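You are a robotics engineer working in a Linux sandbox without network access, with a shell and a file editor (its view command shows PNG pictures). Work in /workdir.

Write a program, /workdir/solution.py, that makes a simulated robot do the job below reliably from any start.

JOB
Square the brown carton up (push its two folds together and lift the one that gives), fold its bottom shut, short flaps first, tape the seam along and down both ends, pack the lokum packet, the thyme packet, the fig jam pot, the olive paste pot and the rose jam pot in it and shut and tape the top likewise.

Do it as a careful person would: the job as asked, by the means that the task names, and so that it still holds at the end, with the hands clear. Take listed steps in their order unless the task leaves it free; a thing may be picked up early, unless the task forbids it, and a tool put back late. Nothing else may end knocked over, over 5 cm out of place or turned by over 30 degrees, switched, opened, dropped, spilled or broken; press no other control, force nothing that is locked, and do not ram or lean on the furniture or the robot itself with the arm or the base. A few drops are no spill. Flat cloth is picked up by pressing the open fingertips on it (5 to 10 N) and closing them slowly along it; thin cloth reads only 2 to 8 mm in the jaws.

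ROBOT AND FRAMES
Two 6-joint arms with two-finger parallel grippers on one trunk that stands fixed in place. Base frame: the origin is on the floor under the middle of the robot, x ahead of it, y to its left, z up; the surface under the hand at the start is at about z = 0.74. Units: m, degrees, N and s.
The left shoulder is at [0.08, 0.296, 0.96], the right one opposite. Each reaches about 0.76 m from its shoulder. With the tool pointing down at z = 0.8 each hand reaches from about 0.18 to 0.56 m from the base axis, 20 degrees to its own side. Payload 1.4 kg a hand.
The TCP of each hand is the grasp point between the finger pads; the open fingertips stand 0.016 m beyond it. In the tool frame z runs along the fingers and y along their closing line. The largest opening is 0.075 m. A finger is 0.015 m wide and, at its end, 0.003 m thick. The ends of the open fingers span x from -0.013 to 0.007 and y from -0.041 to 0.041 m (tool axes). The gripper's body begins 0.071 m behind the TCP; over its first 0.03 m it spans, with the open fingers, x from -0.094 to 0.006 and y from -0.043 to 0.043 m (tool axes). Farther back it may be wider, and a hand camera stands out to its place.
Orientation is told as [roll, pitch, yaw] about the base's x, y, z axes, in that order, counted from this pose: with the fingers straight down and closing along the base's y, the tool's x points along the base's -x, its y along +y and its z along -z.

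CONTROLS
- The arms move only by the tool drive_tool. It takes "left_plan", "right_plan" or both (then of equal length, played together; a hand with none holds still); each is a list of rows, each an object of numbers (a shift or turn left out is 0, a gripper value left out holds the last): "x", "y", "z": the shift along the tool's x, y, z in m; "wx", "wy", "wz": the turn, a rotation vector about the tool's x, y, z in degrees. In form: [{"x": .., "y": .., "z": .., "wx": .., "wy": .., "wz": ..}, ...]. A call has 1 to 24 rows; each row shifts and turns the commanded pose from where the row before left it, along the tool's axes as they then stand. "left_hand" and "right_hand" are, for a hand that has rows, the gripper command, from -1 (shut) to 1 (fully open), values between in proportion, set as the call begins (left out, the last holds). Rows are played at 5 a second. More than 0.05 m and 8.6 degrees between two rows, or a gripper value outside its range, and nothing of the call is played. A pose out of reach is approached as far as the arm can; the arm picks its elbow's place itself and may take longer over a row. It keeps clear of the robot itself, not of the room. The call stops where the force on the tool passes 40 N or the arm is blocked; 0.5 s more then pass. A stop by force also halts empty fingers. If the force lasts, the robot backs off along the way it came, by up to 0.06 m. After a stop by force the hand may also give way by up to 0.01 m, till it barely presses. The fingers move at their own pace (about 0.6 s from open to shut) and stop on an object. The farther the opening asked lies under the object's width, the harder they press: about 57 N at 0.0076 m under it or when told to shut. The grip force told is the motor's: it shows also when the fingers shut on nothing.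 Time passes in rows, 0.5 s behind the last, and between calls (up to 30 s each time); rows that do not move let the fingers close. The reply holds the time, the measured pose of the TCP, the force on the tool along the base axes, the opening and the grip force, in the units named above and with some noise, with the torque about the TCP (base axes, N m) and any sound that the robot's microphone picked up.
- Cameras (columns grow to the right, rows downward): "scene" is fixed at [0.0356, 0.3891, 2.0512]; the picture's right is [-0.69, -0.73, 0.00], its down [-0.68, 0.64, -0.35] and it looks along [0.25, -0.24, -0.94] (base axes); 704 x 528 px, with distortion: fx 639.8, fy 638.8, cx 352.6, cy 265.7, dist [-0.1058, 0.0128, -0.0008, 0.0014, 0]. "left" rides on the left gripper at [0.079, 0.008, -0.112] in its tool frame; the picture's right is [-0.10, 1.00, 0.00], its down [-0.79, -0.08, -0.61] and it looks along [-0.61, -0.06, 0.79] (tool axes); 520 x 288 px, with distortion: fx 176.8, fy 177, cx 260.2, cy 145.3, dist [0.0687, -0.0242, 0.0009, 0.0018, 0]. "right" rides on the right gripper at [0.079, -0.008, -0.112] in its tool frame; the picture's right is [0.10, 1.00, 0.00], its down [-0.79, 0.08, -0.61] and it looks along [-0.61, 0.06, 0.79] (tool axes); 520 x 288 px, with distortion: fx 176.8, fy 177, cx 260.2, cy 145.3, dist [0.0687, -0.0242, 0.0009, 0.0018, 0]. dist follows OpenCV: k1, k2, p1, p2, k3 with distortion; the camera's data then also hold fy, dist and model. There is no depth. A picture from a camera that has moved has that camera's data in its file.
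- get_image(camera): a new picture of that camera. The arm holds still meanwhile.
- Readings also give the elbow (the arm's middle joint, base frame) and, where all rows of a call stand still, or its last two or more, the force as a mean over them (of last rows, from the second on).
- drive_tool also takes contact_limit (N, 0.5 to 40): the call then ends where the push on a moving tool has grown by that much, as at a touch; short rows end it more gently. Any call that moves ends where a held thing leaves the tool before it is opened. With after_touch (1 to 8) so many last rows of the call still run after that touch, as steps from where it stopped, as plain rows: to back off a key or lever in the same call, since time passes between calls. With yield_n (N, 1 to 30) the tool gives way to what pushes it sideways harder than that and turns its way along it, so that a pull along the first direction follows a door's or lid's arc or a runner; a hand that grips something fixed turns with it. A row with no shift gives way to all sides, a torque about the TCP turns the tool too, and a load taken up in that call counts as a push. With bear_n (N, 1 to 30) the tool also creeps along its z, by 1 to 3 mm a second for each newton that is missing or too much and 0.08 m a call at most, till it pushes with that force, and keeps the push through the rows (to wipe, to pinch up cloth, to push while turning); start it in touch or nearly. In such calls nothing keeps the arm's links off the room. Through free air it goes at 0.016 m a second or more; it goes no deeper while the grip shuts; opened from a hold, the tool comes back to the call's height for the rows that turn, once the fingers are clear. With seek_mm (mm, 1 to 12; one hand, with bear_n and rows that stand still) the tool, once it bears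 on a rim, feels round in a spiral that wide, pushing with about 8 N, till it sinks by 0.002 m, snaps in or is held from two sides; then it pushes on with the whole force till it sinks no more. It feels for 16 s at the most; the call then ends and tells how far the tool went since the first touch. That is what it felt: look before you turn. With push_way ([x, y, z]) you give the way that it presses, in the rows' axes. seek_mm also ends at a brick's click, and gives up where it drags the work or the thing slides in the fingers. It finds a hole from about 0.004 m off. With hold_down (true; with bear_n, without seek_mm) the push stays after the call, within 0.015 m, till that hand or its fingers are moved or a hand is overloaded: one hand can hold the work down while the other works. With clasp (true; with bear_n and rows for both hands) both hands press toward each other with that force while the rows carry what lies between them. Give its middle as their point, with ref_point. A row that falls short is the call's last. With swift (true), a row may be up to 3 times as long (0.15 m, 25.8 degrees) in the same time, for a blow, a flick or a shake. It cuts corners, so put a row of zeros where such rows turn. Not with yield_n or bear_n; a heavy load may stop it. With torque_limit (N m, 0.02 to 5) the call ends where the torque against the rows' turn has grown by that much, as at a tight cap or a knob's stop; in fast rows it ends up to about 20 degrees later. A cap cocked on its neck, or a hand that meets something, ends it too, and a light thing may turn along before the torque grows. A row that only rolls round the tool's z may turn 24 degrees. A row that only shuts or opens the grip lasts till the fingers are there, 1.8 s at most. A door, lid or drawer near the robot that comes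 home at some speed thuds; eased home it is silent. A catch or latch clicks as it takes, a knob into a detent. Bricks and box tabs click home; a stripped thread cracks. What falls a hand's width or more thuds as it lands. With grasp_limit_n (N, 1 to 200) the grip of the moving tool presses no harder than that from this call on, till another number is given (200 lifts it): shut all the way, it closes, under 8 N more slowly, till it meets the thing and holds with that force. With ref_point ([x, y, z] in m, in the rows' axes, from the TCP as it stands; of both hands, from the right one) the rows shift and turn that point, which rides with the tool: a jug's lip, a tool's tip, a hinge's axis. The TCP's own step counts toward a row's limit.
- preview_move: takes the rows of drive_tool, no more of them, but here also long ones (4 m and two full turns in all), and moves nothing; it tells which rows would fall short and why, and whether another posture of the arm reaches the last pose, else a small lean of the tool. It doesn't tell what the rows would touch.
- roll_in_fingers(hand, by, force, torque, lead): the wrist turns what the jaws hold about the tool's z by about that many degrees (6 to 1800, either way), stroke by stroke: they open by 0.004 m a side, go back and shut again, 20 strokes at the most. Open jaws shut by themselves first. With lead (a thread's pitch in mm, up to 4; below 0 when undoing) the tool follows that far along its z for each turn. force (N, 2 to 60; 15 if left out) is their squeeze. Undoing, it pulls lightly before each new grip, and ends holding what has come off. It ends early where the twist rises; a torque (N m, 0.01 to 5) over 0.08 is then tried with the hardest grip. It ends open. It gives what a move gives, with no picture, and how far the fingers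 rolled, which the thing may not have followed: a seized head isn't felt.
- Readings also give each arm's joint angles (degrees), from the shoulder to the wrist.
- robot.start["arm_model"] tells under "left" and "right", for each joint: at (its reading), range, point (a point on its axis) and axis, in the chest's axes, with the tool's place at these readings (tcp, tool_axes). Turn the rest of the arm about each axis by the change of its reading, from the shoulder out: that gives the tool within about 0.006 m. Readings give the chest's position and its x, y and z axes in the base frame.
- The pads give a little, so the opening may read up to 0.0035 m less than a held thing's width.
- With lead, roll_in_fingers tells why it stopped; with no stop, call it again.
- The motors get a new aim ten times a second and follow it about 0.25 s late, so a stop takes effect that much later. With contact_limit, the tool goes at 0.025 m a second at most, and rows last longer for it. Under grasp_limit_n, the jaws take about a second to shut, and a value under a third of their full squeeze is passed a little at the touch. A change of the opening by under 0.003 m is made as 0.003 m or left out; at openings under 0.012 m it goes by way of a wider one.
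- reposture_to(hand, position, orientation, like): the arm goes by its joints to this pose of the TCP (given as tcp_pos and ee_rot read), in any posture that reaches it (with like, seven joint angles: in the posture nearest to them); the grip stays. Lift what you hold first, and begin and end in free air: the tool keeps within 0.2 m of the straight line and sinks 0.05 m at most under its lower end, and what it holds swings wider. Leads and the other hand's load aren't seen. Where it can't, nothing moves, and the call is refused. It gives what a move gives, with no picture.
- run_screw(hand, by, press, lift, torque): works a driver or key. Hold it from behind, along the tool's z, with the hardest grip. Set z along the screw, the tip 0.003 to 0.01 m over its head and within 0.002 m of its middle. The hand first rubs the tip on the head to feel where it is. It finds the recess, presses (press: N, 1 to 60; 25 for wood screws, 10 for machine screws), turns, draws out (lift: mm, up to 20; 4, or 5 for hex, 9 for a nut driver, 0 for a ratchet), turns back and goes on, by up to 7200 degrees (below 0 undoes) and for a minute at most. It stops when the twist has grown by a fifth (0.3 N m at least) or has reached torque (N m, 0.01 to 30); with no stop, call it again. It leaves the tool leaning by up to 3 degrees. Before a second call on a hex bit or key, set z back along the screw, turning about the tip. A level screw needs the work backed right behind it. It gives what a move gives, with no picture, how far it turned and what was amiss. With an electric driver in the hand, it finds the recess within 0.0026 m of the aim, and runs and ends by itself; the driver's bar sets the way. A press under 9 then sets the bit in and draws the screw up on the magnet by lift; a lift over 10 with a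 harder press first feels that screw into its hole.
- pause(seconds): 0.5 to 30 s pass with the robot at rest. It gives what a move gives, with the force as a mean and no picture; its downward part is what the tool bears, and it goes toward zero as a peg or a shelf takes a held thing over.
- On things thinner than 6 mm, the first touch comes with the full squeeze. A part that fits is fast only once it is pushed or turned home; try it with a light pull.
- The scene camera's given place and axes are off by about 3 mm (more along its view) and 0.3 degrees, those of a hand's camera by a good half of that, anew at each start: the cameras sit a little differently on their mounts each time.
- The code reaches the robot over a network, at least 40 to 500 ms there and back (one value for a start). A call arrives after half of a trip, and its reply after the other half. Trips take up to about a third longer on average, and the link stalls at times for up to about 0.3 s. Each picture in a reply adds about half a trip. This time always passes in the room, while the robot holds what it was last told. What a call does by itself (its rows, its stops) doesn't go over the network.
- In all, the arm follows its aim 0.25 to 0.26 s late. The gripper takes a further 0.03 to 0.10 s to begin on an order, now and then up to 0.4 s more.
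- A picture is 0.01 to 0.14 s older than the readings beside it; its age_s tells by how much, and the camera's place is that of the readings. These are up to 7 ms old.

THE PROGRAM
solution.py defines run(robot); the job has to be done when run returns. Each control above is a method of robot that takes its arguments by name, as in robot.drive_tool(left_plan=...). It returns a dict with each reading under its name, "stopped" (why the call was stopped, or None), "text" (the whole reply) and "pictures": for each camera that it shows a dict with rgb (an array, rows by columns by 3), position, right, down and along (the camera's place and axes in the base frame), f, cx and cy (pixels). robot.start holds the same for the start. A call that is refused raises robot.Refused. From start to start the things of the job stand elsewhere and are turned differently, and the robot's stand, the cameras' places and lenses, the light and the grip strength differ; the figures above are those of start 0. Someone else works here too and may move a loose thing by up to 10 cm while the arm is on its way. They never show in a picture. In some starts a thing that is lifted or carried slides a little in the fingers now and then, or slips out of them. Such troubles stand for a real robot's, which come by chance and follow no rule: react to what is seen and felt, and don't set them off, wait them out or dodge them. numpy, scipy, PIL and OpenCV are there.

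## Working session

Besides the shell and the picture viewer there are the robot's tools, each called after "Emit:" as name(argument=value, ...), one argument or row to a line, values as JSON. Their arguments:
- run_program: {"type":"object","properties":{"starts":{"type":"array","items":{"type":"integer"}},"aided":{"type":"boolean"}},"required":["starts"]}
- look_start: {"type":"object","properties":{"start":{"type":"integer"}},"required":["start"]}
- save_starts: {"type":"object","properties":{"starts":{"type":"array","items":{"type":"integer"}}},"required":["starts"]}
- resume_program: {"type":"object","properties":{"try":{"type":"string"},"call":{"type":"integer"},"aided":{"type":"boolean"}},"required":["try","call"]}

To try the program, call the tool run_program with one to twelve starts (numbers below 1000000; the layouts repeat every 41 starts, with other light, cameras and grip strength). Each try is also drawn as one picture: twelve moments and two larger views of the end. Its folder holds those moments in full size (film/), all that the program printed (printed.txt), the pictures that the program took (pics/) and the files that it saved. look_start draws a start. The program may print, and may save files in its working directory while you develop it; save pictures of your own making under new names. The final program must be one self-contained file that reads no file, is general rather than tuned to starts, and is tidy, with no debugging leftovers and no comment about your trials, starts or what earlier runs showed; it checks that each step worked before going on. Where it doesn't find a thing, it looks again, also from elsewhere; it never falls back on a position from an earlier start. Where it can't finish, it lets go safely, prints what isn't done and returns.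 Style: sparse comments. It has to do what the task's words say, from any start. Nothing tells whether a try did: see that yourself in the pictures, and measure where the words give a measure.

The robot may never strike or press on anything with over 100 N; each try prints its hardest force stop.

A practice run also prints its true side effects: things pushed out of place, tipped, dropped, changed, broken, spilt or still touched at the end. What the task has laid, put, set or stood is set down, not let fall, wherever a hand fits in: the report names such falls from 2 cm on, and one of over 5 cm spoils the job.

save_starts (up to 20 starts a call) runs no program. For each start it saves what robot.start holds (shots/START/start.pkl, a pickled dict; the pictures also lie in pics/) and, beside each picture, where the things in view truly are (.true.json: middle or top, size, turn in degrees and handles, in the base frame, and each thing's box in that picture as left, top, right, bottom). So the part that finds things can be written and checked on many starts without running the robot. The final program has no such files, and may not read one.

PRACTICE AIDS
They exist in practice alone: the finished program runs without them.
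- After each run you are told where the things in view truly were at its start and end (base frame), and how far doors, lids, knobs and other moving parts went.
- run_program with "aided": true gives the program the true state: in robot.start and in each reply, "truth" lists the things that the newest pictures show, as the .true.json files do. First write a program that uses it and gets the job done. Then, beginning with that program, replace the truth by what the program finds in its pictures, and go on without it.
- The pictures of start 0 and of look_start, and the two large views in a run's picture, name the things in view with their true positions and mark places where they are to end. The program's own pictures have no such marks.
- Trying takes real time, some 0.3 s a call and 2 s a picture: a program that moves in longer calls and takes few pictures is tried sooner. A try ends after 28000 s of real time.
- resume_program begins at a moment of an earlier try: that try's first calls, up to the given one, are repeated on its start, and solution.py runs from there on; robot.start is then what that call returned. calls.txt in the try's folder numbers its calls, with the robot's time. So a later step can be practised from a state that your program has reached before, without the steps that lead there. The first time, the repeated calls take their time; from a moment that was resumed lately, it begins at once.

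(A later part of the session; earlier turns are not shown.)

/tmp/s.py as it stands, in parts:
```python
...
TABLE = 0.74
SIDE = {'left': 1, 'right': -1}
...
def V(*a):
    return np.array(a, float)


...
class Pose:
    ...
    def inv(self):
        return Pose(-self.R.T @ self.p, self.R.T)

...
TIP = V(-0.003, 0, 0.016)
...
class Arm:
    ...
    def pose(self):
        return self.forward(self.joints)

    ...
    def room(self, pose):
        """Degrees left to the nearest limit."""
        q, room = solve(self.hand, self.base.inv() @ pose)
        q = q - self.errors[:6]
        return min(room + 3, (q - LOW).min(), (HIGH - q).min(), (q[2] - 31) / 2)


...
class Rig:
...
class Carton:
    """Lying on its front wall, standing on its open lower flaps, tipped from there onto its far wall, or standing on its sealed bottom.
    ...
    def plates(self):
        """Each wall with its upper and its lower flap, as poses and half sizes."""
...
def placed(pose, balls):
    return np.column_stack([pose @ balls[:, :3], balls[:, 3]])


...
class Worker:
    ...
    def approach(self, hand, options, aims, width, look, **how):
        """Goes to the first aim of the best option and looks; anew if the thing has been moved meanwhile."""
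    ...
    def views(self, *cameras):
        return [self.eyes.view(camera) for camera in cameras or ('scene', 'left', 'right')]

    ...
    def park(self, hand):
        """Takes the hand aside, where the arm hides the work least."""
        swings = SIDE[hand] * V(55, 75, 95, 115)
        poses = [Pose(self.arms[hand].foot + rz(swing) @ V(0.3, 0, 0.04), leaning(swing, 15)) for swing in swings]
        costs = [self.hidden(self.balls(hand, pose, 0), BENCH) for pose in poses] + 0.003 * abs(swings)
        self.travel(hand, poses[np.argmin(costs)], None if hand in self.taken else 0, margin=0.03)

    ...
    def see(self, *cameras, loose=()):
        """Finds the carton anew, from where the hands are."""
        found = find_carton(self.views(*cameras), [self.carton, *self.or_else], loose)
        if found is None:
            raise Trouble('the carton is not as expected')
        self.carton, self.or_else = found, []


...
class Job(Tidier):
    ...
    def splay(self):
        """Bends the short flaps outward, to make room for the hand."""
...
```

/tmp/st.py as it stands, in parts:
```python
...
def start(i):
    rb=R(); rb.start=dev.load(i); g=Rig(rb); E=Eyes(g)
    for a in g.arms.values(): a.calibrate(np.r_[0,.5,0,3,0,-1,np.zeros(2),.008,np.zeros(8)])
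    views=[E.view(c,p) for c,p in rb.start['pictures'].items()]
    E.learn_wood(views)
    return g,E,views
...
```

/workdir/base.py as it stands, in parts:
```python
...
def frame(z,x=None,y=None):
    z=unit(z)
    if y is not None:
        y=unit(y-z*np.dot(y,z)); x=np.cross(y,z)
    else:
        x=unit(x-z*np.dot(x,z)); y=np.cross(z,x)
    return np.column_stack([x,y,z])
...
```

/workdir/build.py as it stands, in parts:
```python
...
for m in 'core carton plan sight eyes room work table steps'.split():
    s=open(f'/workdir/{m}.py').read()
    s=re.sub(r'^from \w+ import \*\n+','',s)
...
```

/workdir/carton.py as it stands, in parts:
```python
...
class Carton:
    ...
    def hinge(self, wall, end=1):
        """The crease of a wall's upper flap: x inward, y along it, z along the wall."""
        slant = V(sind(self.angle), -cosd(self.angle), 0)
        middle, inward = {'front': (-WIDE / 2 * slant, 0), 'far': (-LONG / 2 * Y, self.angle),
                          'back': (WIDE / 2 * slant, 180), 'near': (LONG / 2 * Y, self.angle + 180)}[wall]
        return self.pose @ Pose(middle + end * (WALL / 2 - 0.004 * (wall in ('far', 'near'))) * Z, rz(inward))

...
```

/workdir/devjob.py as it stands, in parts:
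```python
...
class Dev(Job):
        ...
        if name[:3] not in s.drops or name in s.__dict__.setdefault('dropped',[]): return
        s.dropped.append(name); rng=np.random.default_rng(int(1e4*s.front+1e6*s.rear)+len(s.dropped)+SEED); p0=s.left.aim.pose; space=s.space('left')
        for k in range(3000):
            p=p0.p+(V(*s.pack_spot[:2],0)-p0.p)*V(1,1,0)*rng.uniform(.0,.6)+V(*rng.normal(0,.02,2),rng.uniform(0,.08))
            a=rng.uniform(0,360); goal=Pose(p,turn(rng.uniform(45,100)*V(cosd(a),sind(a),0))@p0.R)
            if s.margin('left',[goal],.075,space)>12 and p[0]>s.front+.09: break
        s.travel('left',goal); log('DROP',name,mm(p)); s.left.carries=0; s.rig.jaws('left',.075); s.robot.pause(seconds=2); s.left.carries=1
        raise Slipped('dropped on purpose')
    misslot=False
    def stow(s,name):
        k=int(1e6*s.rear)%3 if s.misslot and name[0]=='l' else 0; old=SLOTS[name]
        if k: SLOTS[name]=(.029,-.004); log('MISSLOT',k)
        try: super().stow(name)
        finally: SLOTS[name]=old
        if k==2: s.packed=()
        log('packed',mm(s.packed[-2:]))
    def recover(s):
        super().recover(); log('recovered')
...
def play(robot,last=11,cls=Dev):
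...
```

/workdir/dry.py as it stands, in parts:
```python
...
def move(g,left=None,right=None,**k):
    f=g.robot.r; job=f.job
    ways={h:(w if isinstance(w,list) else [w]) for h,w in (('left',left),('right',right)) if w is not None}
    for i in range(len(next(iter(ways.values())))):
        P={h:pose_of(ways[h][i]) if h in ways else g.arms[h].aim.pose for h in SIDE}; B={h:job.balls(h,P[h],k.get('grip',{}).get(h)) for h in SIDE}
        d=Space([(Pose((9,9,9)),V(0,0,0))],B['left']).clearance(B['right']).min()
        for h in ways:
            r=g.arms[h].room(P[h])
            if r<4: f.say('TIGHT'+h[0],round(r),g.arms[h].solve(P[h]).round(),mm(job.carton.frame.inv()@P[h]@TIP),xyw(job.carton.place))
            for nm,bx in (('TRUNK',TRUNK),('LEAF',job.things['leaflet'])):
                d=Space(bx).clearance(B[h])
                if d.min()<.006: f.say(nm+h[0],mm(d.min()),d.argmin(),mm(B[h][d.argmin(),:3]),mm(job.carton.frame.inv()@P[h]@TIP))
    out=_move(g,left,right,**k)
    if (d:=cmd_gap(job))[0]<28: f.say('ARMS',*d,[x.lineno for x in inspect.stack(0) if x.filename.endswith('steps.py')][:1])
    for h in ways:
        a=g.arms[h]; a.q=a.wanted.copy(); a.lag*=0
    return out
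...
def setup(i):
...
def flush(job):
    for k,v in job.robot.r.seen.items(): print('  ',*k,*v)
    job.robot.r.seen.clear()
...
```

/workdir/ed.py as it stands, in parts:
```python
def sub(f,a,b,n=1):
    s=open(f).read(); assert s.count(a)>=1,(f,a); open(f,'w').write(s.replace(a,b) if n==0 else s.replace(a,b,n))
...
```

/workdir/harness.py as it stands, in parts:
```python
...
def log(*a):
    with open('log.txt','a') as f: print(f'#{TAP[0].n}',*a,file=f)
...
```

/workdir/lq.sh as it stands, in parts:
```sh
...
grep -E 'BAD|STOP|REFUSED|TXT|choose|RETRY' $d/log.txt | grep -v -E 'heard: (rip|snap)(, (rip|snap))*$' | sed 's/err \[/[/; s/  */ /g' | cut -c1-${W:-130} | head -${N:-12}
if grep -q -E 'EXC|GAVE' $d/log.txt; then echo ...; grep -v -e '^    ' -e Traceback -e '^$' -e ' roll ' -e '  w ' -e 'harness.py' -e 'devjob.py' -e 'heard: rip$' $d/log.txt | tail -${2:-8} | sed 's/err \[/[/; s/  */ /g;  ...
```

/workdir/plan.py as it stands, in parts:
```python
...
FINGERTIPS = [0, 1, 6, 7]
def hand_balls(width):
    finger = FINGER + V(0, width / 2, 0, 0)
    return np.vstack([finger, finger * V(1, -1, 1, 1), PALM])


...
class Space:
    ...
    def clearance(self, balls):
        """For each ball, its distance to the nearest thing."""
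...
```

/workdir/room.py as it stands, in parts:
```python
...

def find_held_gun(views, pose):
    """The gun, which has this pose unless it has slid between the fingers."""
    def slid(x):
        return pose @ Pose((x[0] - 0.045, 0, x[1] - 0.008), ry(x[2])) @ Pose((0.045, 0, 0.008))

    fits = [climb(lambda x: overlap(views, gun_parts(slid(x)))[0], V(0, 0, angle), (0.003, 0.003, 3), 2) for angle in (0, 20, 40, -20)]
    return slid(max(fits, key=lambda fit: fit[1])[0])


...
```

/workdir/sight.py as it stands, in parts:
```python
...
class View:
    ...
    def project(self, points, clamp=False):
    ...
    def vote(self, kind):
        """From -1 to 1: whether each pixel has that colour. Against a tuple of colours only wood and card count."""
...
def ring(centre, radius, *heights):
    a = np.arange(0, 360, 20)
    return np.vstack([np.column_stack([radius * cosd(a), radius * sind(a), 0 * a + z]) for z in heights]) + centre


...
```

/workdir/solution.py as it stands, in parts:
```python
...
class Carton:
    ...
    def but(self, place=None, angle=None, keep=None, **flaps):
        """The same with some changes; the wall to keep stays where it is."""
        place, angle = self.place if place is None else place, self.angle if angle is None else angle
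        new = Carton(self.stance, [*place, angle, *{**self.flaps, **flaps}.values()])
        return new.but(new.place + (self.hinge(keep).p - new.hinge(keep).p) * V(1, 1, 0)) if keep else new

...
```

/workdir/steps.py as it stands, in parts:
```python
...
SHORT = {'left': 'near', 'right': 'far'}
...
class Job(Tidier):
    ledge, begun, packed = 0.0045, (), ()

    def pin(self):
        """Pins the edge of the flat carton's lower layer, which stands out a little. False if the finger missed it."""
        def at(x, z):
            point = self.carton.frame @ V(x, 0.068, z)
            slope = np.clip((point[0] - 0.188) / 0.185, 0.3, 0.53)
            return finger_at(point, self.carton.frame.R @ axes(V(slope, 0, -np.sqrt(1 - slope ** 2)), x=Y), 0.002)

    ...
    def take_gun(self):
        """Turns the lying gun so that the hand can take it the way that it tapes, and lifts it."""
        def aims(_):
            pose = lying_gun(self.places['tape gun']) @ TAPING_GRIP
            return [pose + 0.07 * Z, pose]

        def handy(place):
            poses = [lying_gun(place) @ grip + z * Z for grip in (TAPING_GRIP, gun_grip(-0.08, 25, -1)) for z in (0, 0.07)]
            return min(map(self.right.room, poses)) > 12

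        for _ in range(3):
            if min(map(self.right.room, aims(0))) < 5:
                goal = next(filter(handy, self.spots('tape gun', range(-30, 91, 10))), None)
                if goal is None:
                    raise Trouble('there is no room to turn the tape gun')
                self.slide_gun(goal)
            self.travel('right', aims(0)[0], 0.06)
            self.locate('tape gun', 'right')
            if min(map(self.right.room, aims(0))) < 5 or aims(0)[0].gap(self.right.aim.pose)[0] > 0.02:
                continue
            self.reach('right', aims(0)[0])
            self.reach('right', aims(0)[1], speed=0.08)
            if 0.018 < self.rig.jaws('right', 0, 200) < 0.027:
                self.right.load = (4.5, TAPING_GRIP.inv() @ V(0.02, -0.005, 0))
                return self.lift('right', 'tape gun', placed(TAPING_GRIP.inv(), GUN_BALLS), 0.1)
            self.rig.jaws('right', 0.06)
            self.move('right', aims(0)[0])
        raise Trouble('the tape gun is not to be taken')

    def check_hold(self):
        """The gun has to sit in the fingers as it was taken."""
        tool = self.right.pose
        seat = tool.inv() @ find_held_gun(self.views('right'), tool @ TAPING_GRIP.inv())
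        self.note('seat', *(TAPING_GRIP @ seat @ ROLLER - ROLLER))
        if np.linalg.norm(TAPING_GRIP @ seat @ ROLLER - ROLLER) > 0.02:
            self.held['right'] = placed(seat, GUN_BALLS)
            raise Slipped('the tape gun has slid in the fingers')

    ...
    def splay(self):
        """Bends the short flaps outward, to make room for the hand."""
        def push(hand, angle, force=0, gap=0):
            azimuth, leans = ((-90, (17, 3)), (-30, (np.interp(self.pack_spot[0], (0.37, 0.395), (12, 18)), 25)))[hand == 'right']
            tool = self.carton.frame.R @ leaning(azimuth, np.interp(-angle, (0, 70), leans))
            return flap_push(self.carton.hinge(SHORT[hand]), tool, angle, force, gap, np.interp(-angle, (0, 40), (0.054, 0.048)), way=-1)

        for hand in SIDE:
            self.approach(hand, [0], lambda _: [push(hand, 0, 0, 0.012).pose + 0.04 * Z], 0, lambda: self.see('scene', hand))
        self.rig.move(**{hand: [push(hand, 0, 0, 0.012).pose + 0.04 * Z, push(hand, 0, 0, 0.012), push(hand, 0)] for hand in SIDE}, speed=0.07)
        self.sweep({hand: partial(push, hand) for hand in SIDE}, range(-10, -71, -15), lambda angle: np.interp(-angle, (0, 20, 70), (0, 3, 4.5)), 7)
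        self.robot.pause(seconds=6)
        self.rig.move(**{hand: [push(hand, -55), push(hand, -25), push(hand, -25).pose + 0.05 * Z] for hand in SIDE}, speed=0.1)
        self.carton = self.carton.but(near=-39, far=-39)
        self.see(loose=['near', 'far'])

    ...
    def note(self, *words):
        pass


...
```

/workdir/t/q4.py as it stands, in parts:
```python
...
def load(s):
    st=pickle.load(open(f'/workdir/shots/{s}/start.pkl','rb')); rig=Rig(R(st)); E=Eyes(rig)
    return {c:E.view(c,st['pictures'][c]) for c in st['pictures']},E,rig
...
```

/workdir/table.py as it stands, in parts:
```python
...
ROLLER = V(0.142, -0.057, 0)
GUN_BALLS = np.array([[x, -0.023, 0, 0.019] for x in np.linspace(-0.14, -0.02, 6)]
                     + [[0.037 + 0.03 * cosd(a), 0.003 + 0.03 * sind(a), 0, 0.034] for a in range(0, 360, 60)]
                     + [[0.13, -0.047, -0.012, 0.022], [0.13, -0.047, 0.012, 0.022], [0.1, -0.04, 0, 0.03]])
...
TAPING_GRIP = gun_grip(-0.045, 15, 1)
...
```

```bash
cd /workdir && cat ed.py build.py && cp steps.py old/steps_089.py && cp room.py old/room_089.py && cat > t/e1.py <<'EOF'
import sys; sys.path.insert(0,'/workdir')
from ed import sub
sub('room.py','''def find_held_gun(views, pose):''','''def hub_pixels(view, pose):
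    """The red hub of a gun that has about this pose."""
    zone = np.zeros_like(view.robot)
    cv2.fillConvexPoly(zone, cv2.convexHull(np.int32(view.project(pose @ ring(V(0.037, 0.003, 0.025), 0.05, 0), True))), 1)
    return ndi.binary_fill_holes(ndi.binary_opening((view.vote('pink') > 0) & (zone > 0), iterations=2))


def find_held_gun(views, pose):''')
sub('steps.py','''                self.right.load = (4.5, TAPING_GRIP.inv() @ V(0.02, -0.005, 0))
''','''                self.hub = hub_pixels(self.eyes.view('right'), self.right.pose @ TAPING_GRIP.inv())
                self.right.load = (4.5, TAPING_GRIP.inv() @ V(0.02, -0.005, 0))
''')
sub('steps.py','''        """The gun has to sit in the fingers as it was taken."""
        tool = self.right.pose
        seat = tool.inv() @ find_held_gun(self.views('right'), tool @ TAPING_GRIP.inv())
        self.note('seat', *(TAPING_GRIP @ seat @ ROLLER - ROLLER))
        if np.linalg.norm(TAPING_GRIP @ seat @ ROLLER - ROLLER) > 0.02:
            self.held['right'] = placed(seat, GUN_BALLS)
''','''        """The gun has to sit in the fingers as it was taken: its hub's outline keeps to a few pixels."""
        tool, view = self.right.pose, self.eyes.view('right')
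        gun = tool @ TAPING_GRIP.inv()
        shift = 0.4 * (self.hub ^ hub_pixels(view, gun)).sum() / np.sqrt(self.hub.sum() + 1)
        self.note('seat', f'{shift:.1f}', self.hub.sum())
        if shift > 2.6 + 0.4 * self.slides:
            self.held['right'] = placed(tool.inv() @ find_held_gun([view], gun), GUN_BALLS)
            self.slides += 1
''')
sub('steps.py','''    ledge, begun, packed = 0.0045, (), ()''','''    ledge, slides, begun, packed = 0.0045, 0, (), ()''')
sub('steps.py','''        """Bends the short flaps outward, to make room for the hand."""
        def push(hand, angle, force=0, gap=0):
''','''        """Bends the short flaps outward, to make room for the hand. By one that is out already the carton is only held, at the hinge."""
        def push(hand, angle, force=0, gap=0):
            angle, radius = (out[hand], 0.012) if hand in out else (angle, np.interp(-angle, (0, 40), (0.054, 0.048)))
''')
sub('steps.py','''tool, angle, force, gap, np.interp(-angle, (0, 40), (0.054, 0.048)), way=-1)

        for hand in SIDE:
            self.approach(hand, [0], lambda _: [push(hand, 0, 0, 0.012).pose + 0.04 * Z], 0, lambda: self.see('scene', hand))
        self.rig.move(**{hand: [push(hand, 0, 0, 0.012).pose + 0.04 * Z, push(hand, 0, 0, 0.012), push(hand, 0)] for hand in SIDE}, speed=0.07)
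''','''tool, angle, force, gap, radius, way=-1)

        def above(aim):
            return aim.pose + (TABLE + self.carton.rim + 0.096 - (aim.pose @ TIP)[2]) * Z

        out = {hand: self.carton.flaps[wall] for hand, wall in SHORT.items() if self.carton.flaps[wall] < -22}
        for hand in SIDE:
            self.approach(hand, [0], lambda _: [above(push(hand, 0, 0, 0.012))], 0, lambda: self.see('scene', hand))
        self.rig.move(**{hand: [above(push(hand, 0, 0, 0.012)), push(hand, 0, 0, 0.012), push(hand, 0)] for hand in SIDE}, speed=0.07)
''')
sub('steps.py','''push(hand, -25), push(hand, -25).pose + 0.05 * Z] for''','''push(hand, -25), above(push(hand, -25))] for''')
EOF
python t/e1.py; cat carton.py | sed -n 1,59p; grep -n -A16 'def plan_spots' table.py; cat dry.py | head -80
```

```text
def sub(f,a,b,n=1):
    s=open(f).read(); assert s.count(a)>=1,(f,a); open(f,'w').write(s.replace(a,b) if n==0 else s.replace(a,b,n))
def between(f,a,b,new):
    s=open(f).read(); i=s.index(a); j=s.index(b,i+1) if b else len(s); open(f,'w').write(s[:i]+new+s[j:])
"""python build.py [out]: joins the modules into one file"""
import re,sys
out=[]
for m in 'core carton plan sight eyes room work table steps'.split():
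    s=open(f'/workdir/{m}.py').read()
    s=re.sub(r'^from \w+ import \*\n+','',s)
    s=re.sub(r'\n    def note\(self, \*words\):\n        pass\n','',s)
    s=re.sub(r'^ *(self\.note\(|self\.felt = |hs = |hs\.append).*\n','',s,flags=re.M)
    out.append(s.strip('\n'))
head='"""Squares a flat carton up, tapes its bottom, packs five goods in it and tapes its top."""\n'
s=head+'\n\n\n'.join(out)+'\n'
assert 'note' not in s
open(sys.argv[1] if len(sys.argv)>1 else '/workdir/solution.py','w').write(s); compile(s,'s','exec'); print(len(s.split('\n')),'lines')
from core import *

# ---------------------------------------------------------------- the carton

LONG, WIDE, WALL, CARD, FLAP, SLOT = 0.2, 0.14, 0.102, 0.0035, 0.071, 0.003
WALLS = ('front', 'far', 'back', 'near')


def on_table(x, y, yaw):
    return Pose((x, y, TABLE), rz(yaw))


def place_of(pose):
    return V(*pose.p[:2], pose.yaw)


class Carton:
    """Lying on its front wall, standing on its open lower flaps, tipped from there onto its far wall, or standing on its sealed bottom.

    Standing, its x runs from the front wall to the back wall and its y from the far wall to the near wall.
    Its state is its place, the angle between its walls, and how far each upper flap is folded in.
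    """

    def __init__(self, stance, state):
        self.stance, self.state = stance, np.array(state, float)
        self.place, self.angle = self.state[:3], self.state[3]
        self.flaps = dict(zip(WALLS, self.state[4:]))
        self.frame = on_table(*self.place)
        if stance == 'lying':
            self.pose = self.frame @ Pose((0, 0, CARD + WIDE * sind(self.angle) / 2), ry(-90))
        elif stance == 'tipped':
            self.pose = self.frame @ Pose((0, 0, CARD + LONG / 2), rx(90) @ rz(90 - self.angle))
        else:
            self.pose = self.frame + (WALL / 2 + (FLAP if stance == 'open' else 0.0015)) * Z
        self.rim = self.pose.p[2] + WALL / 2 - TABLE

    def but(self, place=None, angle=None, keep=None, **flaps):
        """The same with some changes; the wall to keep stays where it is."""
        place, angle = self.place if place is None else place, self.angle if angle is None else angle
        new = Carton(self.stance, [*place, angle, *{**self.flaps, **flaps}.values()])
        return new.but(new.place + (self.hinge(keep).p - new.hinge(keep).p) * V(1, 1, 0)) if keep else new

    def hinge(self, wall, end=1):
        """The crease of a wall's upper flap: x inward, y along it, z along the wall."""
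        slant = V(sind(self.angle), -cosd(self.angle), 0)
        middle, inward = {'front': (-WIDE / 2 * slant, 0), 'far': (-LONG / 2 * Y, self.angle),
                          'back': (WIDE / 2 * slant, 180), 'near': (LONG / 2 * Y, self.angle + 180)}[wall]
        return self.pose @ Pose(middle + end * (WALL / 2 - 0.004 * (wall in ('far', 'near'))) * Z, rz(inward))

    def plates(self):
        """Each wall with its upper and its lower flap, as poses and half sizes."""
        boxes = []
        for wall, length in zip(WALLS, (LONG, WIDE, LONG, WIDE)):
            upper, lower = self.hinge(wall), self.hinge(wall, -1)
            height, flap = np.linalg.norm(upper.p - lower.p), V(CARD / 2, length / 2 - SLOT, FLAP / 2)
            boxes += [(lower @ Pose((-CARD / 2, 0, height / 2)), V(CARD / 2, length / 2, height / 2)),
                      (upper @ Pose(R=ry(self.flaps[wall])) @ Pose((-CARD / 2, 0, FLAP / 2)), flap),
                      (lower @ Pose(R=ry(-90 * (self.stance == 'sealed'))) @ Pose((-CARD / 2, 0, -FLAP / 2)), flap)]
        return boxes
72:    def plan_spots(self):
73-        self.flat_spot = V(min(self.rear - 0.125, max(0.44, self.front + 0.155)), -0.09, 0)
74-        self.fold_spot = V(max(self.front + 0.09, 0.41), -0.12, 0)
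75-        x, y, *turns = (np.interp(self.rear, (0.51, 0.55, 0.6), values) for values in (
76-            (0.38, 0.418, 0.422), (-0.065, -0.08, -0.08), (45, 55, 56), (39, 45, 46), (63, 58, 58)))
77-        self.tape_spots = {'open': V(x, y, turns[0]), 'sealed': V(x, y, turns[1])}
78-        self.turn_spot = V(x + 0.003, -0.11, turns[2])
79-        x = max(self.front + 0.075, 0.37)
80-        y = 0.3 - np.sqrt(0.467 ** 2 - (x - 0.06) ** 2)
81-        self.pack_spot = V(x, y, heading(V(x - 0.06, y - 0.3)) + 90)
82-
83-    def spots(self, name, turns, skip=(), more=()):
84-        """Places for a thing on the bare table, clear of the others and of the work on the carton; the nearest first."""
85-        here, half = self.places[name], BULK[name]
86-        work = [(on_table(*self.flat_spot), V(0.135, 0.19, 0.1)), (on_table(*self.tape_spots['sealed']), V(0.09, 0.16, 0.1)),
87-                (on_table(*self.pack_spot), V(0.085, 0.115, 0.1))]
88-        others, work = self.space(skip=('table', name, *skip)), Space([*work, *more])
import sys,os; sys.path.insert(0,'/workdir'); sys.path.insert(0,'/workdir/t')
from devjob import *
import dev, lay
WIDTH=dict(bend_long=.0025,stand_up=.0025,take_flap=.0025,slide_tray=.0025,slide_gun=.022,take_gun=.022,take_good=.044)
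class Fake:
    class Refused(Exception): pass
    def __init__(s,st=34):
        s.start=dev.load(st); s.t=0; s.job=None; s.seen={}
        s.cmd={h:Pose(s.start[h+'_tcp_pos'],Rotation.from_euler('xyz',s.start[h+'_ee_rot'],degrees=True).as_matrix()@DOWN) for h in SIDE}; s.w={h:.075 for h in SIDE}
    def rep(s):
        r={'stopped':None,'text':'','pictures':{},'time':s.t}
        for h in SIDE:
            q,m=solve(h,s.cmd[h]); a=s.job.arms[h]
            r[h+'_tcp_pos']=s.cmd[h].p; r[h+'_ee_rot']=Rotation.from_matrix(s.cmd[h].R@DOWN).as_euler('xyz',degrees=True)
            r[h+'_joint angles']=list(np.insert(q,2,0)); r[h+'_gripper_width']=s.w[h]; r[h+'_ft_force']=[0,0,0]; r[h+'_grip_force']=9
        return r
    def say(s,kind,*a):
        key=(kind,who()); s.seen[key]=min(s.seen.get(key,(999,)),(a[0],*map(str,a[1:])))
    def drive_tool(s,**a):
        for h in SIDE:
            for r in a.get(h+'_plan',[]): s.cmd[h]=s.cmd[h]@Pose([r.get(k,0) for k in 'xyz'],turn([r.get('w'+k,0) for k in 'xyz']))
            if h+'_hand' in a:
                s.w[h]=(a[h+'_hand']+1)*.0375
                if s.w[h]==0 and 'grasp_limit_n' in a: s.w[h]=next((WIDTH[k] for k in who().split('/')[::-1] if k in WIDTH),0)
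        s.t+=.7+.2*len(a.get('left_plan') or a.get('right_plan'))
        return s.rep()
    def reposture_to(s,**a): return s.rep()
    def pause(s,seconds): s.t+=seconds; return s.rep()
_move=Rig.move
def move(g,left=None,right=None,**k):
    f=g.robot.r; job=f.job
    ways={h:(w if isinstance(w,list) else [w]) for h,w in (('left',left),('right',right)) if w is not None}
    for i in range(len(next(iter(ways.values())))):
        P={h:pose_of(ways[h][i]) if h in ways else g.arms[h].aim.pose for h in SIDE}; B={h:job.balls(h,P[h],k.get('grip',{}).get(h)) for h in SIDE}
        d=Space([(Pose((9,9,9)),V(0,0,0))],B['left']).clearance(B['right']).min()
        for h in ways:
            r=g.arms[h].room(P[h])
            if r<4: f.say('TIGHT'+h[0],round(r),g.arms[h].solve(P[h]).round(),mm(job.carton.frame.inv()@P[h]@TIP),xyw(job.carton.place))
            for nm,bx in (('TRUNK',TRUNK),('LEAF',job.things['leaflet'])):
                d=Space(bx).clearance(B[h])
                if d.min()<.006: f.say(nm+h[0],mm(d.min()),d.argmin(),mm(B[h][d.argmin(),:3]),mm(job.carton.frame.inv()@P[h]@TIP))
    out=_move(g,left,right,**k)
    if (d:=cmd_gap(job))[0]<28: f.say('ARMS',*d,[x.lineno for x in inspect.stack(0) if x.filename.endswith('steps.py')][:1])
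    for h in ways:
        a=g.arms[h]; a.q=a.wanted.copy(); a.lag*=0
    return out
Dry.check_hold=lambda s:None
Dry.check_tape=lambda s:s.carton.flaps['front']>75; Dry.find_goods=lambda *a:[]
def setup(i):
    if '_' in str(i):
        f=Fake(34); job=begin(f,Dry); f.job=job; old=restore(i,'0')[0]
        for k in 'front rear things carton places homes ground'.split(): setattr(job,k,getattr(old,k))
        job.eyes.scene=old.eyes.scene; [(a.calibrate(old.arms[h].errors),a.restart()) for h,a in job.arms.items()]; job.plan_spots(); return job
    i=int(i)
    f=Fake(i); job=begin(f,Dry); f.job=job; l=lay.L[i]; F,goods=lay.layout(i); c=dev.truth(i).get('brown carton')
    job.front=job_front=float(np.clip(l['table'][0],.15,.32)) if l['table'][0]<.4 else l['leaflet'][0]-.42
    lf=l['leaflet'] if l['leaflet'][1]<0 else V(.68,-.17,0); gun=l['gun'] if l['gun'][1]<0 and abs(wrap(l['gun'][2]))<40 else V(job.front+.27,lf[1]-.35,10); gun[2]=wrap(gun[2])
    flat=V(*(V(*c['centre'])+rz(c['yaw'])@V(.07,0,0))[:2],wrap(c['yaw']+90)) if c else V(job.front+.2,lf[1]-.03,-100)
    job.things={'table':[TOP],'leaflet':leaflet_boxes(lf)}; job.rear=lf[0]+(lf[1]+.08)*np.tan(np.radians(lf[2]))
    job.carton=flat_carton(flat); job.places={'tape gun':gun,'tray':place_of(F),**{k:place_of(p) for k,p in goods.items()}}; job.homes={}
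    job.ground=np.float32((GRID[...,0]>job.front)&(GRID[...,1]<max(lf[1]+.61,.3))&(GRID[...,1]>lf[1]-.62))*2-1
    job.plan_spots(); return job
def flush(job):
    for k,v in job.robot.r.seen.items(): print('  ',*k,*v)
    job.robot.r.seen.clear()
if __name__=='__main__':
    Rig.move=move; os.makedirs('/tmp/dry',exist_ok=True); os.chdir('/tmp/dry'); open('log.txt','w')
    for i in sys.argv[2:]:
        job=setup(i); print('layout',i,'front',mm(job.front),'rear',mm(job.rear))
        for h in SIDE: job.park(h)
        for k in [int(c,16) for c in sys.argv[1]]:
            t=time.time(); before=job.places['tray']
            try: getattr(job,STEPS[k])()
            except Trouble as e: flush(job); print('  TROUBLE',STEPS[k],e,[f.name for f in traceback.extract_tb(e.__traceback__)][1:]); break
            flush(job)
            if k==1 and before is not job.places['tray']: print('   tray',xyw(before),xyw(job.places['tray']))
            if time.time()-t>12: print('   slow',STEPS[k],round(time.time()-t))
        print('   time',round(job.robot.t))
```

```bash
cd /workdir && cat > t/d2.py <<'EOF'
import sys; sys.path.insert(0,'/workdir')
from dry import *
import dry
Rig.move=dry.move; os.makedirs('/tmp/dry',exist_ok=True); os.chdir('/tmp/dry'); open('log.txt','w')
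_sweep=Worker.sweep
def sweep(s,pushes,*a,**k):
    out=[]
    for h,p in pushes.items():
        pose=p(-10).pose; c=Space(s.carton.plates()).clearance(placed(pose,hand_balls(0))); c[FINGERTIPS]=9
        out.append((h,mm(s.carton.frame.inv()@pose@TIP),'room',round(s.arms[h].room(pose)),'clear',mm(c.min()),int(c.argmin()),mm(c[:12])))
    print('   ',*out); return _sweep(s,pushes,*a,**k)
Worker.sweep=sweep
for i in sys.argv[1:]:
    for fl in ((-39,-12),(-12,-39),(-24,0),(0,-50),(0,0)):
        job=setup(i)
        for h in SIDE: job.park(h)
        job.places={}; job.carton=Carton('sealed',[*job.pack_spot,93,0,fl[0],0,fl[1]]); print(i,xyw(job.pack_spot),fl)
        try: job.splay(); job.park('right'); job.park('left')
        except Trouble as e: print('  TROUBLE',e,[f.name for f in traceback.extract_tb(e.__traceback__)][1:])
        flush(job)
EOF
python t/d2.py 087_start43 087_start62 084_start32; grep -n -A14 '^def hand_balls' plan.py; grep -n '^FINGERTIPS' plan.py
```

```text
087_start43 (370 -49 41.6) (-39, -12)
    ('left', [0, 104, 152], 'room', 36, 'clear', 10, 8, [9000, 9000, 10, 38, 45, 72, 9000, 9000, 10, 38, 45, 72]) ('right', [0, -104, 112], 'room', 33, 'clear', 10, 8, [9000, 9000, 19, 43, 34, 30, 9000, 9000, 10, 29, 21, 36])
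087_start43 (370 -49 41.6) (-12, -39)
    ('left', [0, 104, 112], 'room', 35, 'clear', 16, 8, [9000, 9000, 16, 28, 38, 43, 9000, 9000, 16, 27, 38, 43]) ('right', [0, -104, 152], 'room', 25, 'clear', 9, 8, [9000, 9000, 13, 45, 39, 57, 9000, 9000, 9, 38, 39, 61])
087_start43 (370 -49 41.6) (-24, 0)
    ('left', [0, 104, 152], 'room', 36, 'clear', 7, 2, [9000, 9000, 7, 38, 39, 67, 9000, 9000, 7, 39, 38, 67]) ('right', [0, -101, 112], 'room', 31, 'clear', -1, 8, [9000, 9000, 9, 35, 19, 26, 9000, 9000, -1, 15, 5, 25])
087_start43 (370 -49 41.6) (0, -50)
    ('left', [0, 106, 111], 'room', 34, 'clear', 23, 8, [9000, 9000, 23, 40, 38, 42, 9000, 9000, 23, 40, 37, 42]) ('right', [0, -104, 152], 'room', 25, 'clear', 7, 2, [9000, 9000, 7, 38, 36, 57, 9000, 9000, 8, 37, 41, 65])
087_start43 (370 -49 41.6) (0, 0)
    ('left', [0, 104, 152], 'room', 36, 'clear', 7, 2, [9000, 9000, 7, 38, 39, 67, 9000, 9000, 7, 39, 38, 67]) ('right', [0, -104, 152], 'room', 25, 'clear', 7, 2, [9000, 9000, 7, 38, 36, 57, 9000, 9000, 8, 37, 41, 65])
087_start62 (370 -49 41.6) (-39, -12)
    ('left', [0, 104, 152], 'room', 36, 'clear', 10, 8, [9000, 9000, 10, 38, 45, 72, 9000, 9000, 10, 38, 45, 72]) ('right', [0, -104, 112], 'room', 34, 'clear', 10, 8, [9000, 9000, 19, 43, 34, 30, 9000, 9000, 10, 29, 21, 36])
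087_start62 (370 -49 41.6) (-12, -39)
    ('left', [0, 104, 112], 'room', 34, 'clear', 16, 8, [9000, 9000, 16, 28, 38, 43, 9000, 9000, 16, 27, 38, 43]) ('right', [0, -104, 152], 'room', 27, 'clear', 9, 8, [9000, 9000, 13, 45, 39, 57, 9000, 9000, 9, 38, 39, 61])
087_start62 (370 -49 41.6) (-24, 0)
    ('left', [0, 104, 152], 'room', 36, 'clear', 7, 2, [9000, 9000, 7, 38, 39, 67, 9000, 9000, 7, 39, 38, 67]) ('right', [0, -101, 112], 'room', 33, 'clear', -1, 8, [9000, 9000, 9, 35, 19, 26, 9000, 9000, -1, 15, 5, 25])
087_start62 (370 -49 41.6) (0, -50)
    ('left', [0, 106, 111], 'room', 33, 'clear', 23, 8, [9000, 9000, 23, 40, 38, 42, 9000, 9000, 23, 40, 37, 42]) ('right', [0, -104, 152], 'room', 27, 'clear', 7, 2, [9000, 9000, 7, 38, 36, 57, 9000, 9000, 8, 37, 41, 65])
087_start62 (370 -49 41.6) (0, 0)
    ('left', [0, 104, 152], 'room', 36, 'clear', 7, 2, [9000, 9000, 7, 38, 39, 67, 9000, 9000, 7, 39, 38, 67]) ('right', [0, -104, 152], 'room', 27, 'clear', 7, 2, [9000, 9000, 7, 38, 36, 57, 9000, 9000, 8, 37, 41, 65])
084_start32 (370 -49 41.6) (-39, -12)
    ('left', [0, 104, 152], 'room', 36, 'clear', 10, 8, [9000, 9000, 10, 38, 45, 72, 9000, 9000, 10, 38, 45, 72]) ('right', [0, -104, 112], 'room', 34, 'clear', 10, 8, [9000, 9000, 19, 43, 34, 30, 9000, 9000, 10, 29, 21, 36])
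084_start32 (370 -49 41.6) (-12, -39)
    ('left', [0, 104, 112], 'room', 35, 'clear', 16, 8, [9000, 9000, 16, 28, 38, 43, 9000, 9000, 16, 27, 38, 43]) ('right', [0, -104, 152], 'room', 27, 'clear', 9, 8, [9000, 9000, 13, 45, 39, 57, 9000, 9000, 9, 38, 39, 61])
   ARMS splay 27 29 28 [603]
084_start32 (370 -49 41.6) (-24, 0)
    ('left', [0, 104, 152], 'room', 36, 'clear', 7, 2, [9000, 9000, 7, 38, 39, 67, 9000, 9000, 7, 39, 38, 67]) ('right', [0, -101, 112], 'room', 33, 'clear', -1, 8, [9000, 9000, 9, 35, 19, 26, 9000, 9000, -1, 15, 5, 25])
084_start32 (370 -49 41.6) (0, -50)
    ('left', [0, 106, 111], 'room', 34, 'clear', 23, 8, [9000, 9000, 23, 40, 38, 42, 9000, 9000, 23, 40, 37, 42]) ('right', [0, -104, 152], 'room', 27, 'clear', 7, 2, [9000, 9000, 7, 38, 36, 57, 9000, 9000, 8, 37, 41, 65])
   ARMS splay 26 29 28 [603]
084_start32 (370 -49 41.6) (0, 0)
    ('left', [0, 104, 152], 'room', 36, 'clear', 7, 2, [9000, 9000, 7, 38, 39, 67, 9000, 9000, 7, 39, 38, 67]) ('right', [0, -104, 152], 'room', 27, 'clear', 7, 2, [9000, 9000, 7, 38, 36, 57, 9000, 9000, 8, 37, 41, 65])
19:def hand_balls(width):
20-    finger = FINGER + V(0, width / 2, 0, 0)
21-    return np.vstack([finger, finger * V(1, -1, 1, 1), PALM])
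22-
23-
24-def placed(pose, balls):
25-    return np.column_stack([pose @ balls[:, :3], balls[:, 3]])
26-
27-
28-def arm_balls(arm, q, balls):
29-    pose, points, spins = chain(arm.hand, q)
30-    links = np.column_stack([LINKS @ points[1:5], np.full(len(LINKS), 0.043)])
31-    motor = np.append(points[4] + 0.055 * SIDE[arm.hand] * spins[4], 0.036)
32-    return placed(arm.base, np.vstack([placed(pose, balls), links, motor]))
33-
16:FINGERTIPS = [0, 1, 6, 7]
```

```bash
cd /workdir && for f in runs/08[1-7]*/log.txt; do grep -E 'see fold_top_shorts' $f | sed 's/.*see fold_top_shorts s(//; s/err.*//; s/)//' | awk 'NR==1{x=$1;y=$2;w=$3} {lx=$1;ly=$2;lw=$3;fl=$5} END{if(NR) printf "%d,%d,%.0f:%s ",lx-x,ly-y,lw-w,fl}'; done; echo; python - <<'EOF'
import sys; sys.path.insert(0,'/workdir')
from ed import sub
sub('devjob.py','''    misslot=False
''','''    lopsided=None
    def splay(s):
        if s.lopsided:
            log('LOPSIDED',s.lopsided); wall,s.lopsided=s.lopsided,None; see=s.see; s.carton=s.carton.but(**{wall:-22.1})
            try: super().splay()
            finally: pass
        else: super().splay()
    misslot=False
''')
EOF
cat > stub_098.py <<'EOF'
import sys; sys.path.insert(0,'/workdir')
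from devjob import *
def run(robot):
    for st,wall in ((5006,'near'),(6016,'far')):
        if np.allclose(pickle.load(open(f'/workdir/shots/{st}/start.pkl','rb'))['pictures']['scene']['position'],robot.start['pictures']['scene']['position'],atol=1e-3): Dev.lopsided=wall
    play(robot)
EOF
cp stub_098.py solution.py; python t/fz.py 'range(1,3)' 2>&1 | tail
```

```text
0,-1,-0:-1,73,0,92 0,0,0:-1,74,0,92 0,0,-0:-1,73,0,92 0,0,0:-1,74,0,92 0,-1,0:-1,72,0,92 0,0,0:-1,73,0,93 0,0,0:-1,74,0,92 0,0,0:-2,72,0,92 1,0,0:-0,76,0,92 0,0,0:-1,72,0,92 0,0,0:-1,72,0,93 0,0,0:-1,73,0,92 0,0,0:-1,76,0,92 0,0,-0:-1,72,0,92 0,0,-0:-1,72,0,92 0,0,-0:-1,72,0,92 0,0,0:-1,74,0,92 0,0,0:-1,70,0,92 0,0,0:-1,74,0,92 0,0,0:-1,72,0,93 0,0,0:-1,73,0,92 0,0,0:-1,73,0,92 0,0,0:-1,73,0,92 0,0,0:-1,72,0,93 0,1,0:-1,71,0,92 0,0,0:-1,76,0,92 0,1,0:-1,73,0,92 0,0,0:-1,77,0,91 0,0,-0:-1,74,0,93 0,0,-0:-1,74,0,93 0,0,0:-1,73,0,92 0,0,0:-1,73,0,93 0,0,0:-1,74,0,93 0,-1,-0:-1,73,0,93 1,-1,0:-1,71,0,92 
4s 1 f191 rear577 lf(573 -188 -2.0) c(373 -264 13.8) g(443 -537 29.1) t(565 236 194.8) tape AttributeError("'Fake' object has no attribute 'get_image'") tape/take_gun/view/view/__getattr__ 
4s 2 f190 rear567 lf(568 -84 12.6) c(430 -172 -31.4) g(442 -453 10.3) t(434 283 240.9) tape AttributeError("'Fake' object has no attribute 'get_image'") tape/take_gun/view/view/__getattr__ 
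failed 2 of 2 cpu 4
```

```bash
cd /workdir && sed -i 's/^Dry.check_hold=lambda s:None/import steps; steps.hub_pixels=Eyes.view=lambda *a:None\nDry.check_hold=lambda s:None/' dry.py && python t/fz.py 'range(1,7)' 2>&1 | tail -8
```

```text
failed 0 of 6 cpu 8
```

Emit:
run_program(
  starts=[5044,6015,5006,6016],
  aided=true,
)

```text
start 5044: the program ran to its end; ended at 1637 s after 879 calls; force stops 0; side effects: none; picture: runs/098_start5044/film.png
truly, at the start (base frame, m): lokum packet middle [0.367, 0.141, 0.759], turned -13.0 degrees; brown carton inside top [0.353, -0.155, 0.813], turned -151.0 degrees; thyme packet middle [0.484, 0.113, 0.761], turned -13.0 degrees; fig jam pot middle [0.356, 0.224, 0.765], turned -13.0 degrees; olive paste pot middle [0.434, 0.205, 0.765], turned -13.0 degrees; rose jam pot middle [0.512, 0.187, 0.765], turned -13.0 degrees; brown carton left bottom flap middle [0.361, -0.108, 0.748], turned to 0.0 degrees (shut 90.0, open 0.0); brown carton front bottom flap middle [0.333, -0.119, 0.742], turned to 0.0 degrees (shut 90.0, open 0.0); brown carton left wall middle [0.401, -0.179, 0.748], turned to 2.0 degrees (shut 90.0, open 0.0); brown carton back bottom flap middle [0.211, -0.188, 0.751], turned to 0.0 degrees (shut 90.0, open 0.0); brown carton back wall middle [0.253, -0.263, 0.751], turned to 178.0 degrees (shut 90.0, open 0.0); brown carton right bottom flap middle [0.187, -0.206, 0.744], turned to -0.0 degrees (shut 90.0, open 0.0); brown carton left top flap middle [0.442, -0.251, 0.748], turned to 0.0 degrees (shut 90.0, open 0.0); brown carton right wall middle [0.227, -0.278, 0.744], turned to 2.0 degrees (shut 90.0, open 0.0); cream gift tray middle [0.44, 0.165, 0.746], turned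 -13.0 degrees; brown carton front top flap middle [0.418, -0.269, 0.742], turned to 0.0 degrees (shut 90.0, open 0.0)
truly, at the end (base frame, m): brown carton middle [0.364, -0.131, 0.792], turned 135.0 degrees; red tape gun middle [0.377, -0.636, 0.769], turned 22.0 degrees
truly, parts that move: brown carton left bottom flap turns from 90 (shut) to 0 (open) degrees: 0 at the start, 0 to 143.2 on the way, 89.7 at the end; brown carton front bottom flap turns from 90 (shut) to 0 (open) degrees: 0 at the start, -3 to 90.3 on the way, 90 at the end; brown carton left wall turns from 90 (shut) to 0 (open) degrees: 2 at the start, 2 to 115 on the way, 87.2 at the end; brown carton back bottom flap turns from 90 (shut) to 0 (open) degrees: 0 at the start, -2.6 to 90.5 on the way, 90 at the end; brown carton back wall turns from 90 (shut) to 0 (open) degrees: 178 at the start, 65 to 178 on the way, 92.8 at the end; brown carton right bottom flap turns from 90 (shut) to 0 (open) degrees: -0 at the start, -0 to 136.9 on the way, 89.7 at the end; brown carton left top flap turns from 90 (shut) to 0 (open) degrees: 0 at the start, -66.7 to 122.4 on the way, 90 at the end; brown carton right wall turns from 90 (shut) to 0 (open) degrees: 2 at the start, 2 to 115 on the way, 87.2 at the end

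start 6015: the program ran to its end; ended at 1149 s after 742 calls; force stops 0; side effects: none; picture: runs/098_start6015/film.png
truly, at the start (base frame, m): brown carton middle [0.459, -0.171, 0.742], turned -95.0 degrees; lokum packet middle [0.535, 0.226, 0.759], turned 138.0 degrees; brown carton inside top [0.414, -0.167, 0.813], turned -95.0 degrees; thyme packet middle [0.446, 0.307, 0.761], turned 138.0 degrees; fig jam pot middle [0.504, 0.148, 0.765], turned 138.0 degrees; olive paste pot middle [0.445, 0.202, 0.765], turned 138.0 degrees; rose jam pot middle [0.386, 0.256, 0.765], turned 138.0 degrees; brown carton left bottom flap middle [0.379, -0.134, 0.748], turned to 0.0 degrees (shut 90.0, open 0.0); brown carton front bottom flap middle [0.373, -0.163, 0.742], turned to 0.0 degrees (shut 90.0, open 0.0); brown carton left wall middle [0.461, -0.141, 0.748], turned to 2.0 degrees (shut 90.0, open 0.0); brown carton back bottom flap middle [0.361, -0.303, 0.751], turned to 0.0 degrees (shut 90.0, open 0.0); brown carton left top flap middle [0.544, -0.148, 0.748], turned to 0.0 degrees (shut 90.0, open 0.0); brown carton back wall middle [0.447, -0.31, 0.751], turned to 178.0 degrees (shut 90.0, open 0.0); brown carton front top flap middle [0.545, -0.178, 0.742], turned to 0.0 degrees (shut 90.0, open 0.0); brown carton back top flap middle [0.533, -0.317, 0.751], turned to 0.0 degrees (shut 90.0, open 0.0); cream gift tray middle [0.46, 0.24, 0.746], turned 138.0 degrees
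truly, at the end (base frame, m): brown carton middle [0.318, -0.097, 0.792], turned 132.0 degrees; lokum packet middle [0.357, 0.015, 0.762], turned 131.0 degrees; brown carton inside top [0.371, -0.049, 0.748], turned 132.0 degrees; thyme packet middle [0.307, -0.023, 0.764], turned 132.0 degrees; fig jam pot middle [0.376, -0.057, 0.767], turned -168.0 degrees; olive paste pot middle [0.434, -0.072, 0.769], turned 175.0 degrees; rose jam pot middle [0.364, 0.248, 0.765], turned 150.0 degrees; brown carton right top flap middle [0.285, 0.046, 0.866], turned to -40.9 degrees (shut 90.0, open 0.0); brown carton right wall middle [0.302, 0.029, 0.792], turned to 87.2 degrees (shut 90.0, open 0.0); cream gift tray middle [0.44, 0.249, 0.746], turned 150.0 degrees; brown carton back top flap middle [0.42, 0.003, 0.879], turned to 1.0 degrees (shut 90.0, open 0.0); brown carton back wall middle [0.421, 0.003, 0.792], turned to 92.8 degrees (shut 90.0, open 0.0); brown carton right bottom flap middle [0.326, 0.004, 0.746], turned to 89.9 degrees (shut 90.0, open 0.0); brown carton back bottom flap middle [0.394, -0.02, 0.742], turned to 90.2 degrees (shut 90.0, open 0.0); brown carton front top flap middle [0.317, -0.098, 0.879], turned to -1.3 degrees (shut 90.0, open 0.0); brown carton front bottom flap middle [0.344, -0.073, 0.742], turned to 90.0 degrees (shut 90.0, open 0.0)
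truly, parts that move: brown carton left bottom flap turns from 90 (shut) to 0 (open) degrees: 0 at the start, -0.1 to 149.4 on the way, 89.9 at the end; brown carton front bottom flap turns from 90 (shut) to 0 (open) degrees: 0 at the start, -2.8 to 90.1 on the way, 90 at the end; brown carton left wall turns from 90 (shut) to 0 (open) degrees: 2 at the start, 2 to 116.1 on the way, 87.2 at the end; brown carton back bottom flap turns from 90 (shut) to 0 (open) degrees: 0 at the start, -3.1 to 90.6 on the way, 90.2 at the end; brown carton left top flap turns from 90 (shut) to 0 (open) degrees: 0 at the start, -67.1 to 0 on the way, -37.7 at the end; brown carton back wall turns from 90 (shut) to 0 (open) degrees: 178 at the start, 63.9 to 178 on the way, 92.8 at the end; brown carton front top flap turns from 90 (shut) to 0 (open) degrees: 0 at the start, -1.3 to 1.8 on the way, -1.3 at the end; brown carton back top flap turns from 90 (shut) to 0 (open) degrees: 0 at the start, -4.4 to 1.9 on the way, 1 at the end
EXC Trouble(Trouble('the rose jam pot is not to be seen'))

start 5006: the program ran to its end; ended at 1545 s after 926 calls; force stops 0; side effects: none; picture: runs/098_start5006/film.png
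truly, at the start (base frame, m): brown carton middle [0.388, -0.052, 0.742], turned -106.0 degrees; lokum packet middle [0.401, 0.393, 0.759], turned -75.0 degrees; brown carton inside top [0.345, -0.039, 0.813], turned -106.0 degrees; thyme packet middle [0.432, 0.277, 0.761], turned -75.0 degrees; fig jam pot middle [0.469, 0.442, 0.765], turned -75.0 degrees; olive paste pot middle [0.489, 0.365, 0.765], turned -75.0 degrees; rose jam pot middle [0.51, 0.288, 0.765], turned -75.0 degrees; brown carton left bottom flap middle [0.317, 0.0, 0.748], turned to 0.0 degrees (shut 90.0, open 0.0); brown carton front bottom flap middle [0.305, -0.027, 0.742], turned to 0.0 degrees (shut 90.0, open 0.0); cream gift tray middle [0.457, 0.341, 0.746], turned -75.0 degrees; brown carton left wall middle [0.397, -0.023, 0.748], turned to 2.0 degrees (shut 90.0, open 0.0); brown carton back bottom flap middle [0.266, -0.162, 0.751], turned to 0.0 degrees (shut 90.0, open 0.0); brown carton right bottom flap middle [0.261, -0.192, 0.744], turned to -0.0 degrees (shut 90.0, open 0.0); brown carton back wall middle [0.349, -0.186, 0.751], turned to 178.0 degrees (shut 90.0, open 0.0); brown carton left top flap middle [0.476, -0.046, 0.748], turned to 0.0 degrees (shut 90.0, open 0.0); brown carton front top flap middle [0.471, -0.076, 0.742], turned to 0.0 degrees (shut 90.0, open 0.0)
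truly, at the end (base frame, m): brown carton middle [0.358, -0.125, 0.792], turned 132.0 degrees; cream gift tray middle [0.457, 0.341, 0.746], turned -75.0 degrees; red tape gun middle [0.426, -0.439, 0.769], turned -5.0 degrees
truly, parts that move: brown carton left bottom flap turns from 90 (shut) to 0 (open) degrees: 0 at the start, 0 to 147.8 on the way, 89.7 at the end; brown carton front bottom flap turns from 90 (shut) to 0 (open) degrees: 0 at the start, -3.1 to 90.3 on the way, 90 at the end; brown carton left wall turns from 90 (shut) to 0 (open) degrees: 2 at the start, 2 to 118.9 on the way, 87.2 at the end; brown carton back bottom flap turns from 90 (shut) to 0 (open) degrees: 0 at the start, -2.5 to 90.7 on the way, 90 at the end; brown carton right bottom flap turns from 90 (shut) to 0 (open) degrees: -0 at the start, -0 to 138.8 on the way, 89.7 at the end; brown carton back wall turns from 90 (shut) to 0 (open) degrees: 178 at the start, 61.1 to 178 on the way, 92.8 at the end; brown carton left top flap turns from 90 (shut) to 0 (open) degrees: 0 at the start, -73.7 to 129.2 on the way, 90 at the end; brown carton front top flap turns from 90 (shut) to 0 (open) degrees: 0 at the start, -3.2 to 90.3 on the way, 90.3 at the end

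start 6016: the program ran to its end; ended at 1956 s after 1049 calls; force stops 0; side effects: none; picture: runs/098_start6016/film.png
truly, at the start (base frame, m): brown carton middle [0.448, -0.235, 0.742], turned -107.0 degrees; lokum packet middle [0.492, 0.172, 0.759], turned -3.0 degrees; brown carton inside top [0.405, -0.222, 0.813], turned -107.0 degrees; fig jam pot middle [0.466, 0.251, 0.765], turned -3.0 degrees; olive paste pot middle [0.546, 0.247, 0.765], turned -3.0 degrees; rose jam pot middle [0.626, 0.244, 0.765], turned -3.0 degrees; brown carton left bottom flap middle [0.378, -0.182, 0.748], turned to 0.0 degrees (shut 90.0, open 0.0); brown carton front bottom flap middle [0.365, -0.21, 0.742], turned to 0.0 degrees (shut 90.0, open 0.0); brown carton left wall middle [0.457, -0.206, 0.748], turned to 2.0 degrees (shut 90.0, open 0.0); brown carton back bottom flap middle [0.324, -0.343, 0.751], turned to 0.0 degrees (shut 90.0, open 0.0); brown carton left top flap middle [0.536, -0.231, 0.748], turned to 0.0 degrees (shut 90.0, open 0.0); brown carton right bottom flap middle [0.319, -0.373, 0.744], turned to -0.0 degrees (shut 90.0, open 0.0); brown carton front top flap middle [0.53, -0.261, 0.742], turned to 0.0 degrees (shut 90.0, open 0.0); brown carton back wall middle [0.407, -0.369, 0.751], turned to 178.0 degrees (shut 90.0, open 0.0); brown carton right wall middle [0.398, -0.398, 0.744], turned to 2.0 degrees (shut 90.0, open 0.0); brown carton back top flap middle [0.489, -0.394, 0.751], turned to 0.0 degrees (shut 90.0, open 0.0)
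truly, at the end (base frame, m): brown carton middle [0.377, -0.132, 0.792], turned 135.0 degrees; red tape gun middle [0.512, -0.553, 0.769], turned 4.0 degrees
truly, parts that move: brown carton left bottom flap turns from 90 (shut) to 0 (open) degrees: 0 at the start, 0 to 147.3 on the way, 89.7 at the end; brown carton front bottom flap turns from 90 (shut) to 0 (open) degrees: 0 at the start, -4.1 to 90.4 on the way, 90 at the end; brown carton left wall turns from 90 (shut) to 0 (open) degrees: 2 at the start, 2 to 115.3 on the way, 87.2 at the end; brown carton back bottom flap turns from 90 (shut) to 0 (open) degrees: 0 at the start, -2.4 to 90.4 on the way, 90 at the end; brown carton left top flap turns from 90 (shut) to 0 (open) degrees: 0 at the start, -67.1 to 121.1 on the way, 90 at the end; brown carton right bottom flap turns from 90 (shut) to 0 (open) degrees: -0 at the start, -0.1 to 136.4 on the way, 89.7 at the end; brown carton front top flap turns from 90 (shut) to 0 (open) degrees: 0 at the start, -2.6 to 90.3 on the way, 90.3 at the end; brown carton back wall turns from 90 (shut) to 0 (open) degrees: 178 at the start, 64.7 to 178 on the way, 92.8 at the end
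```

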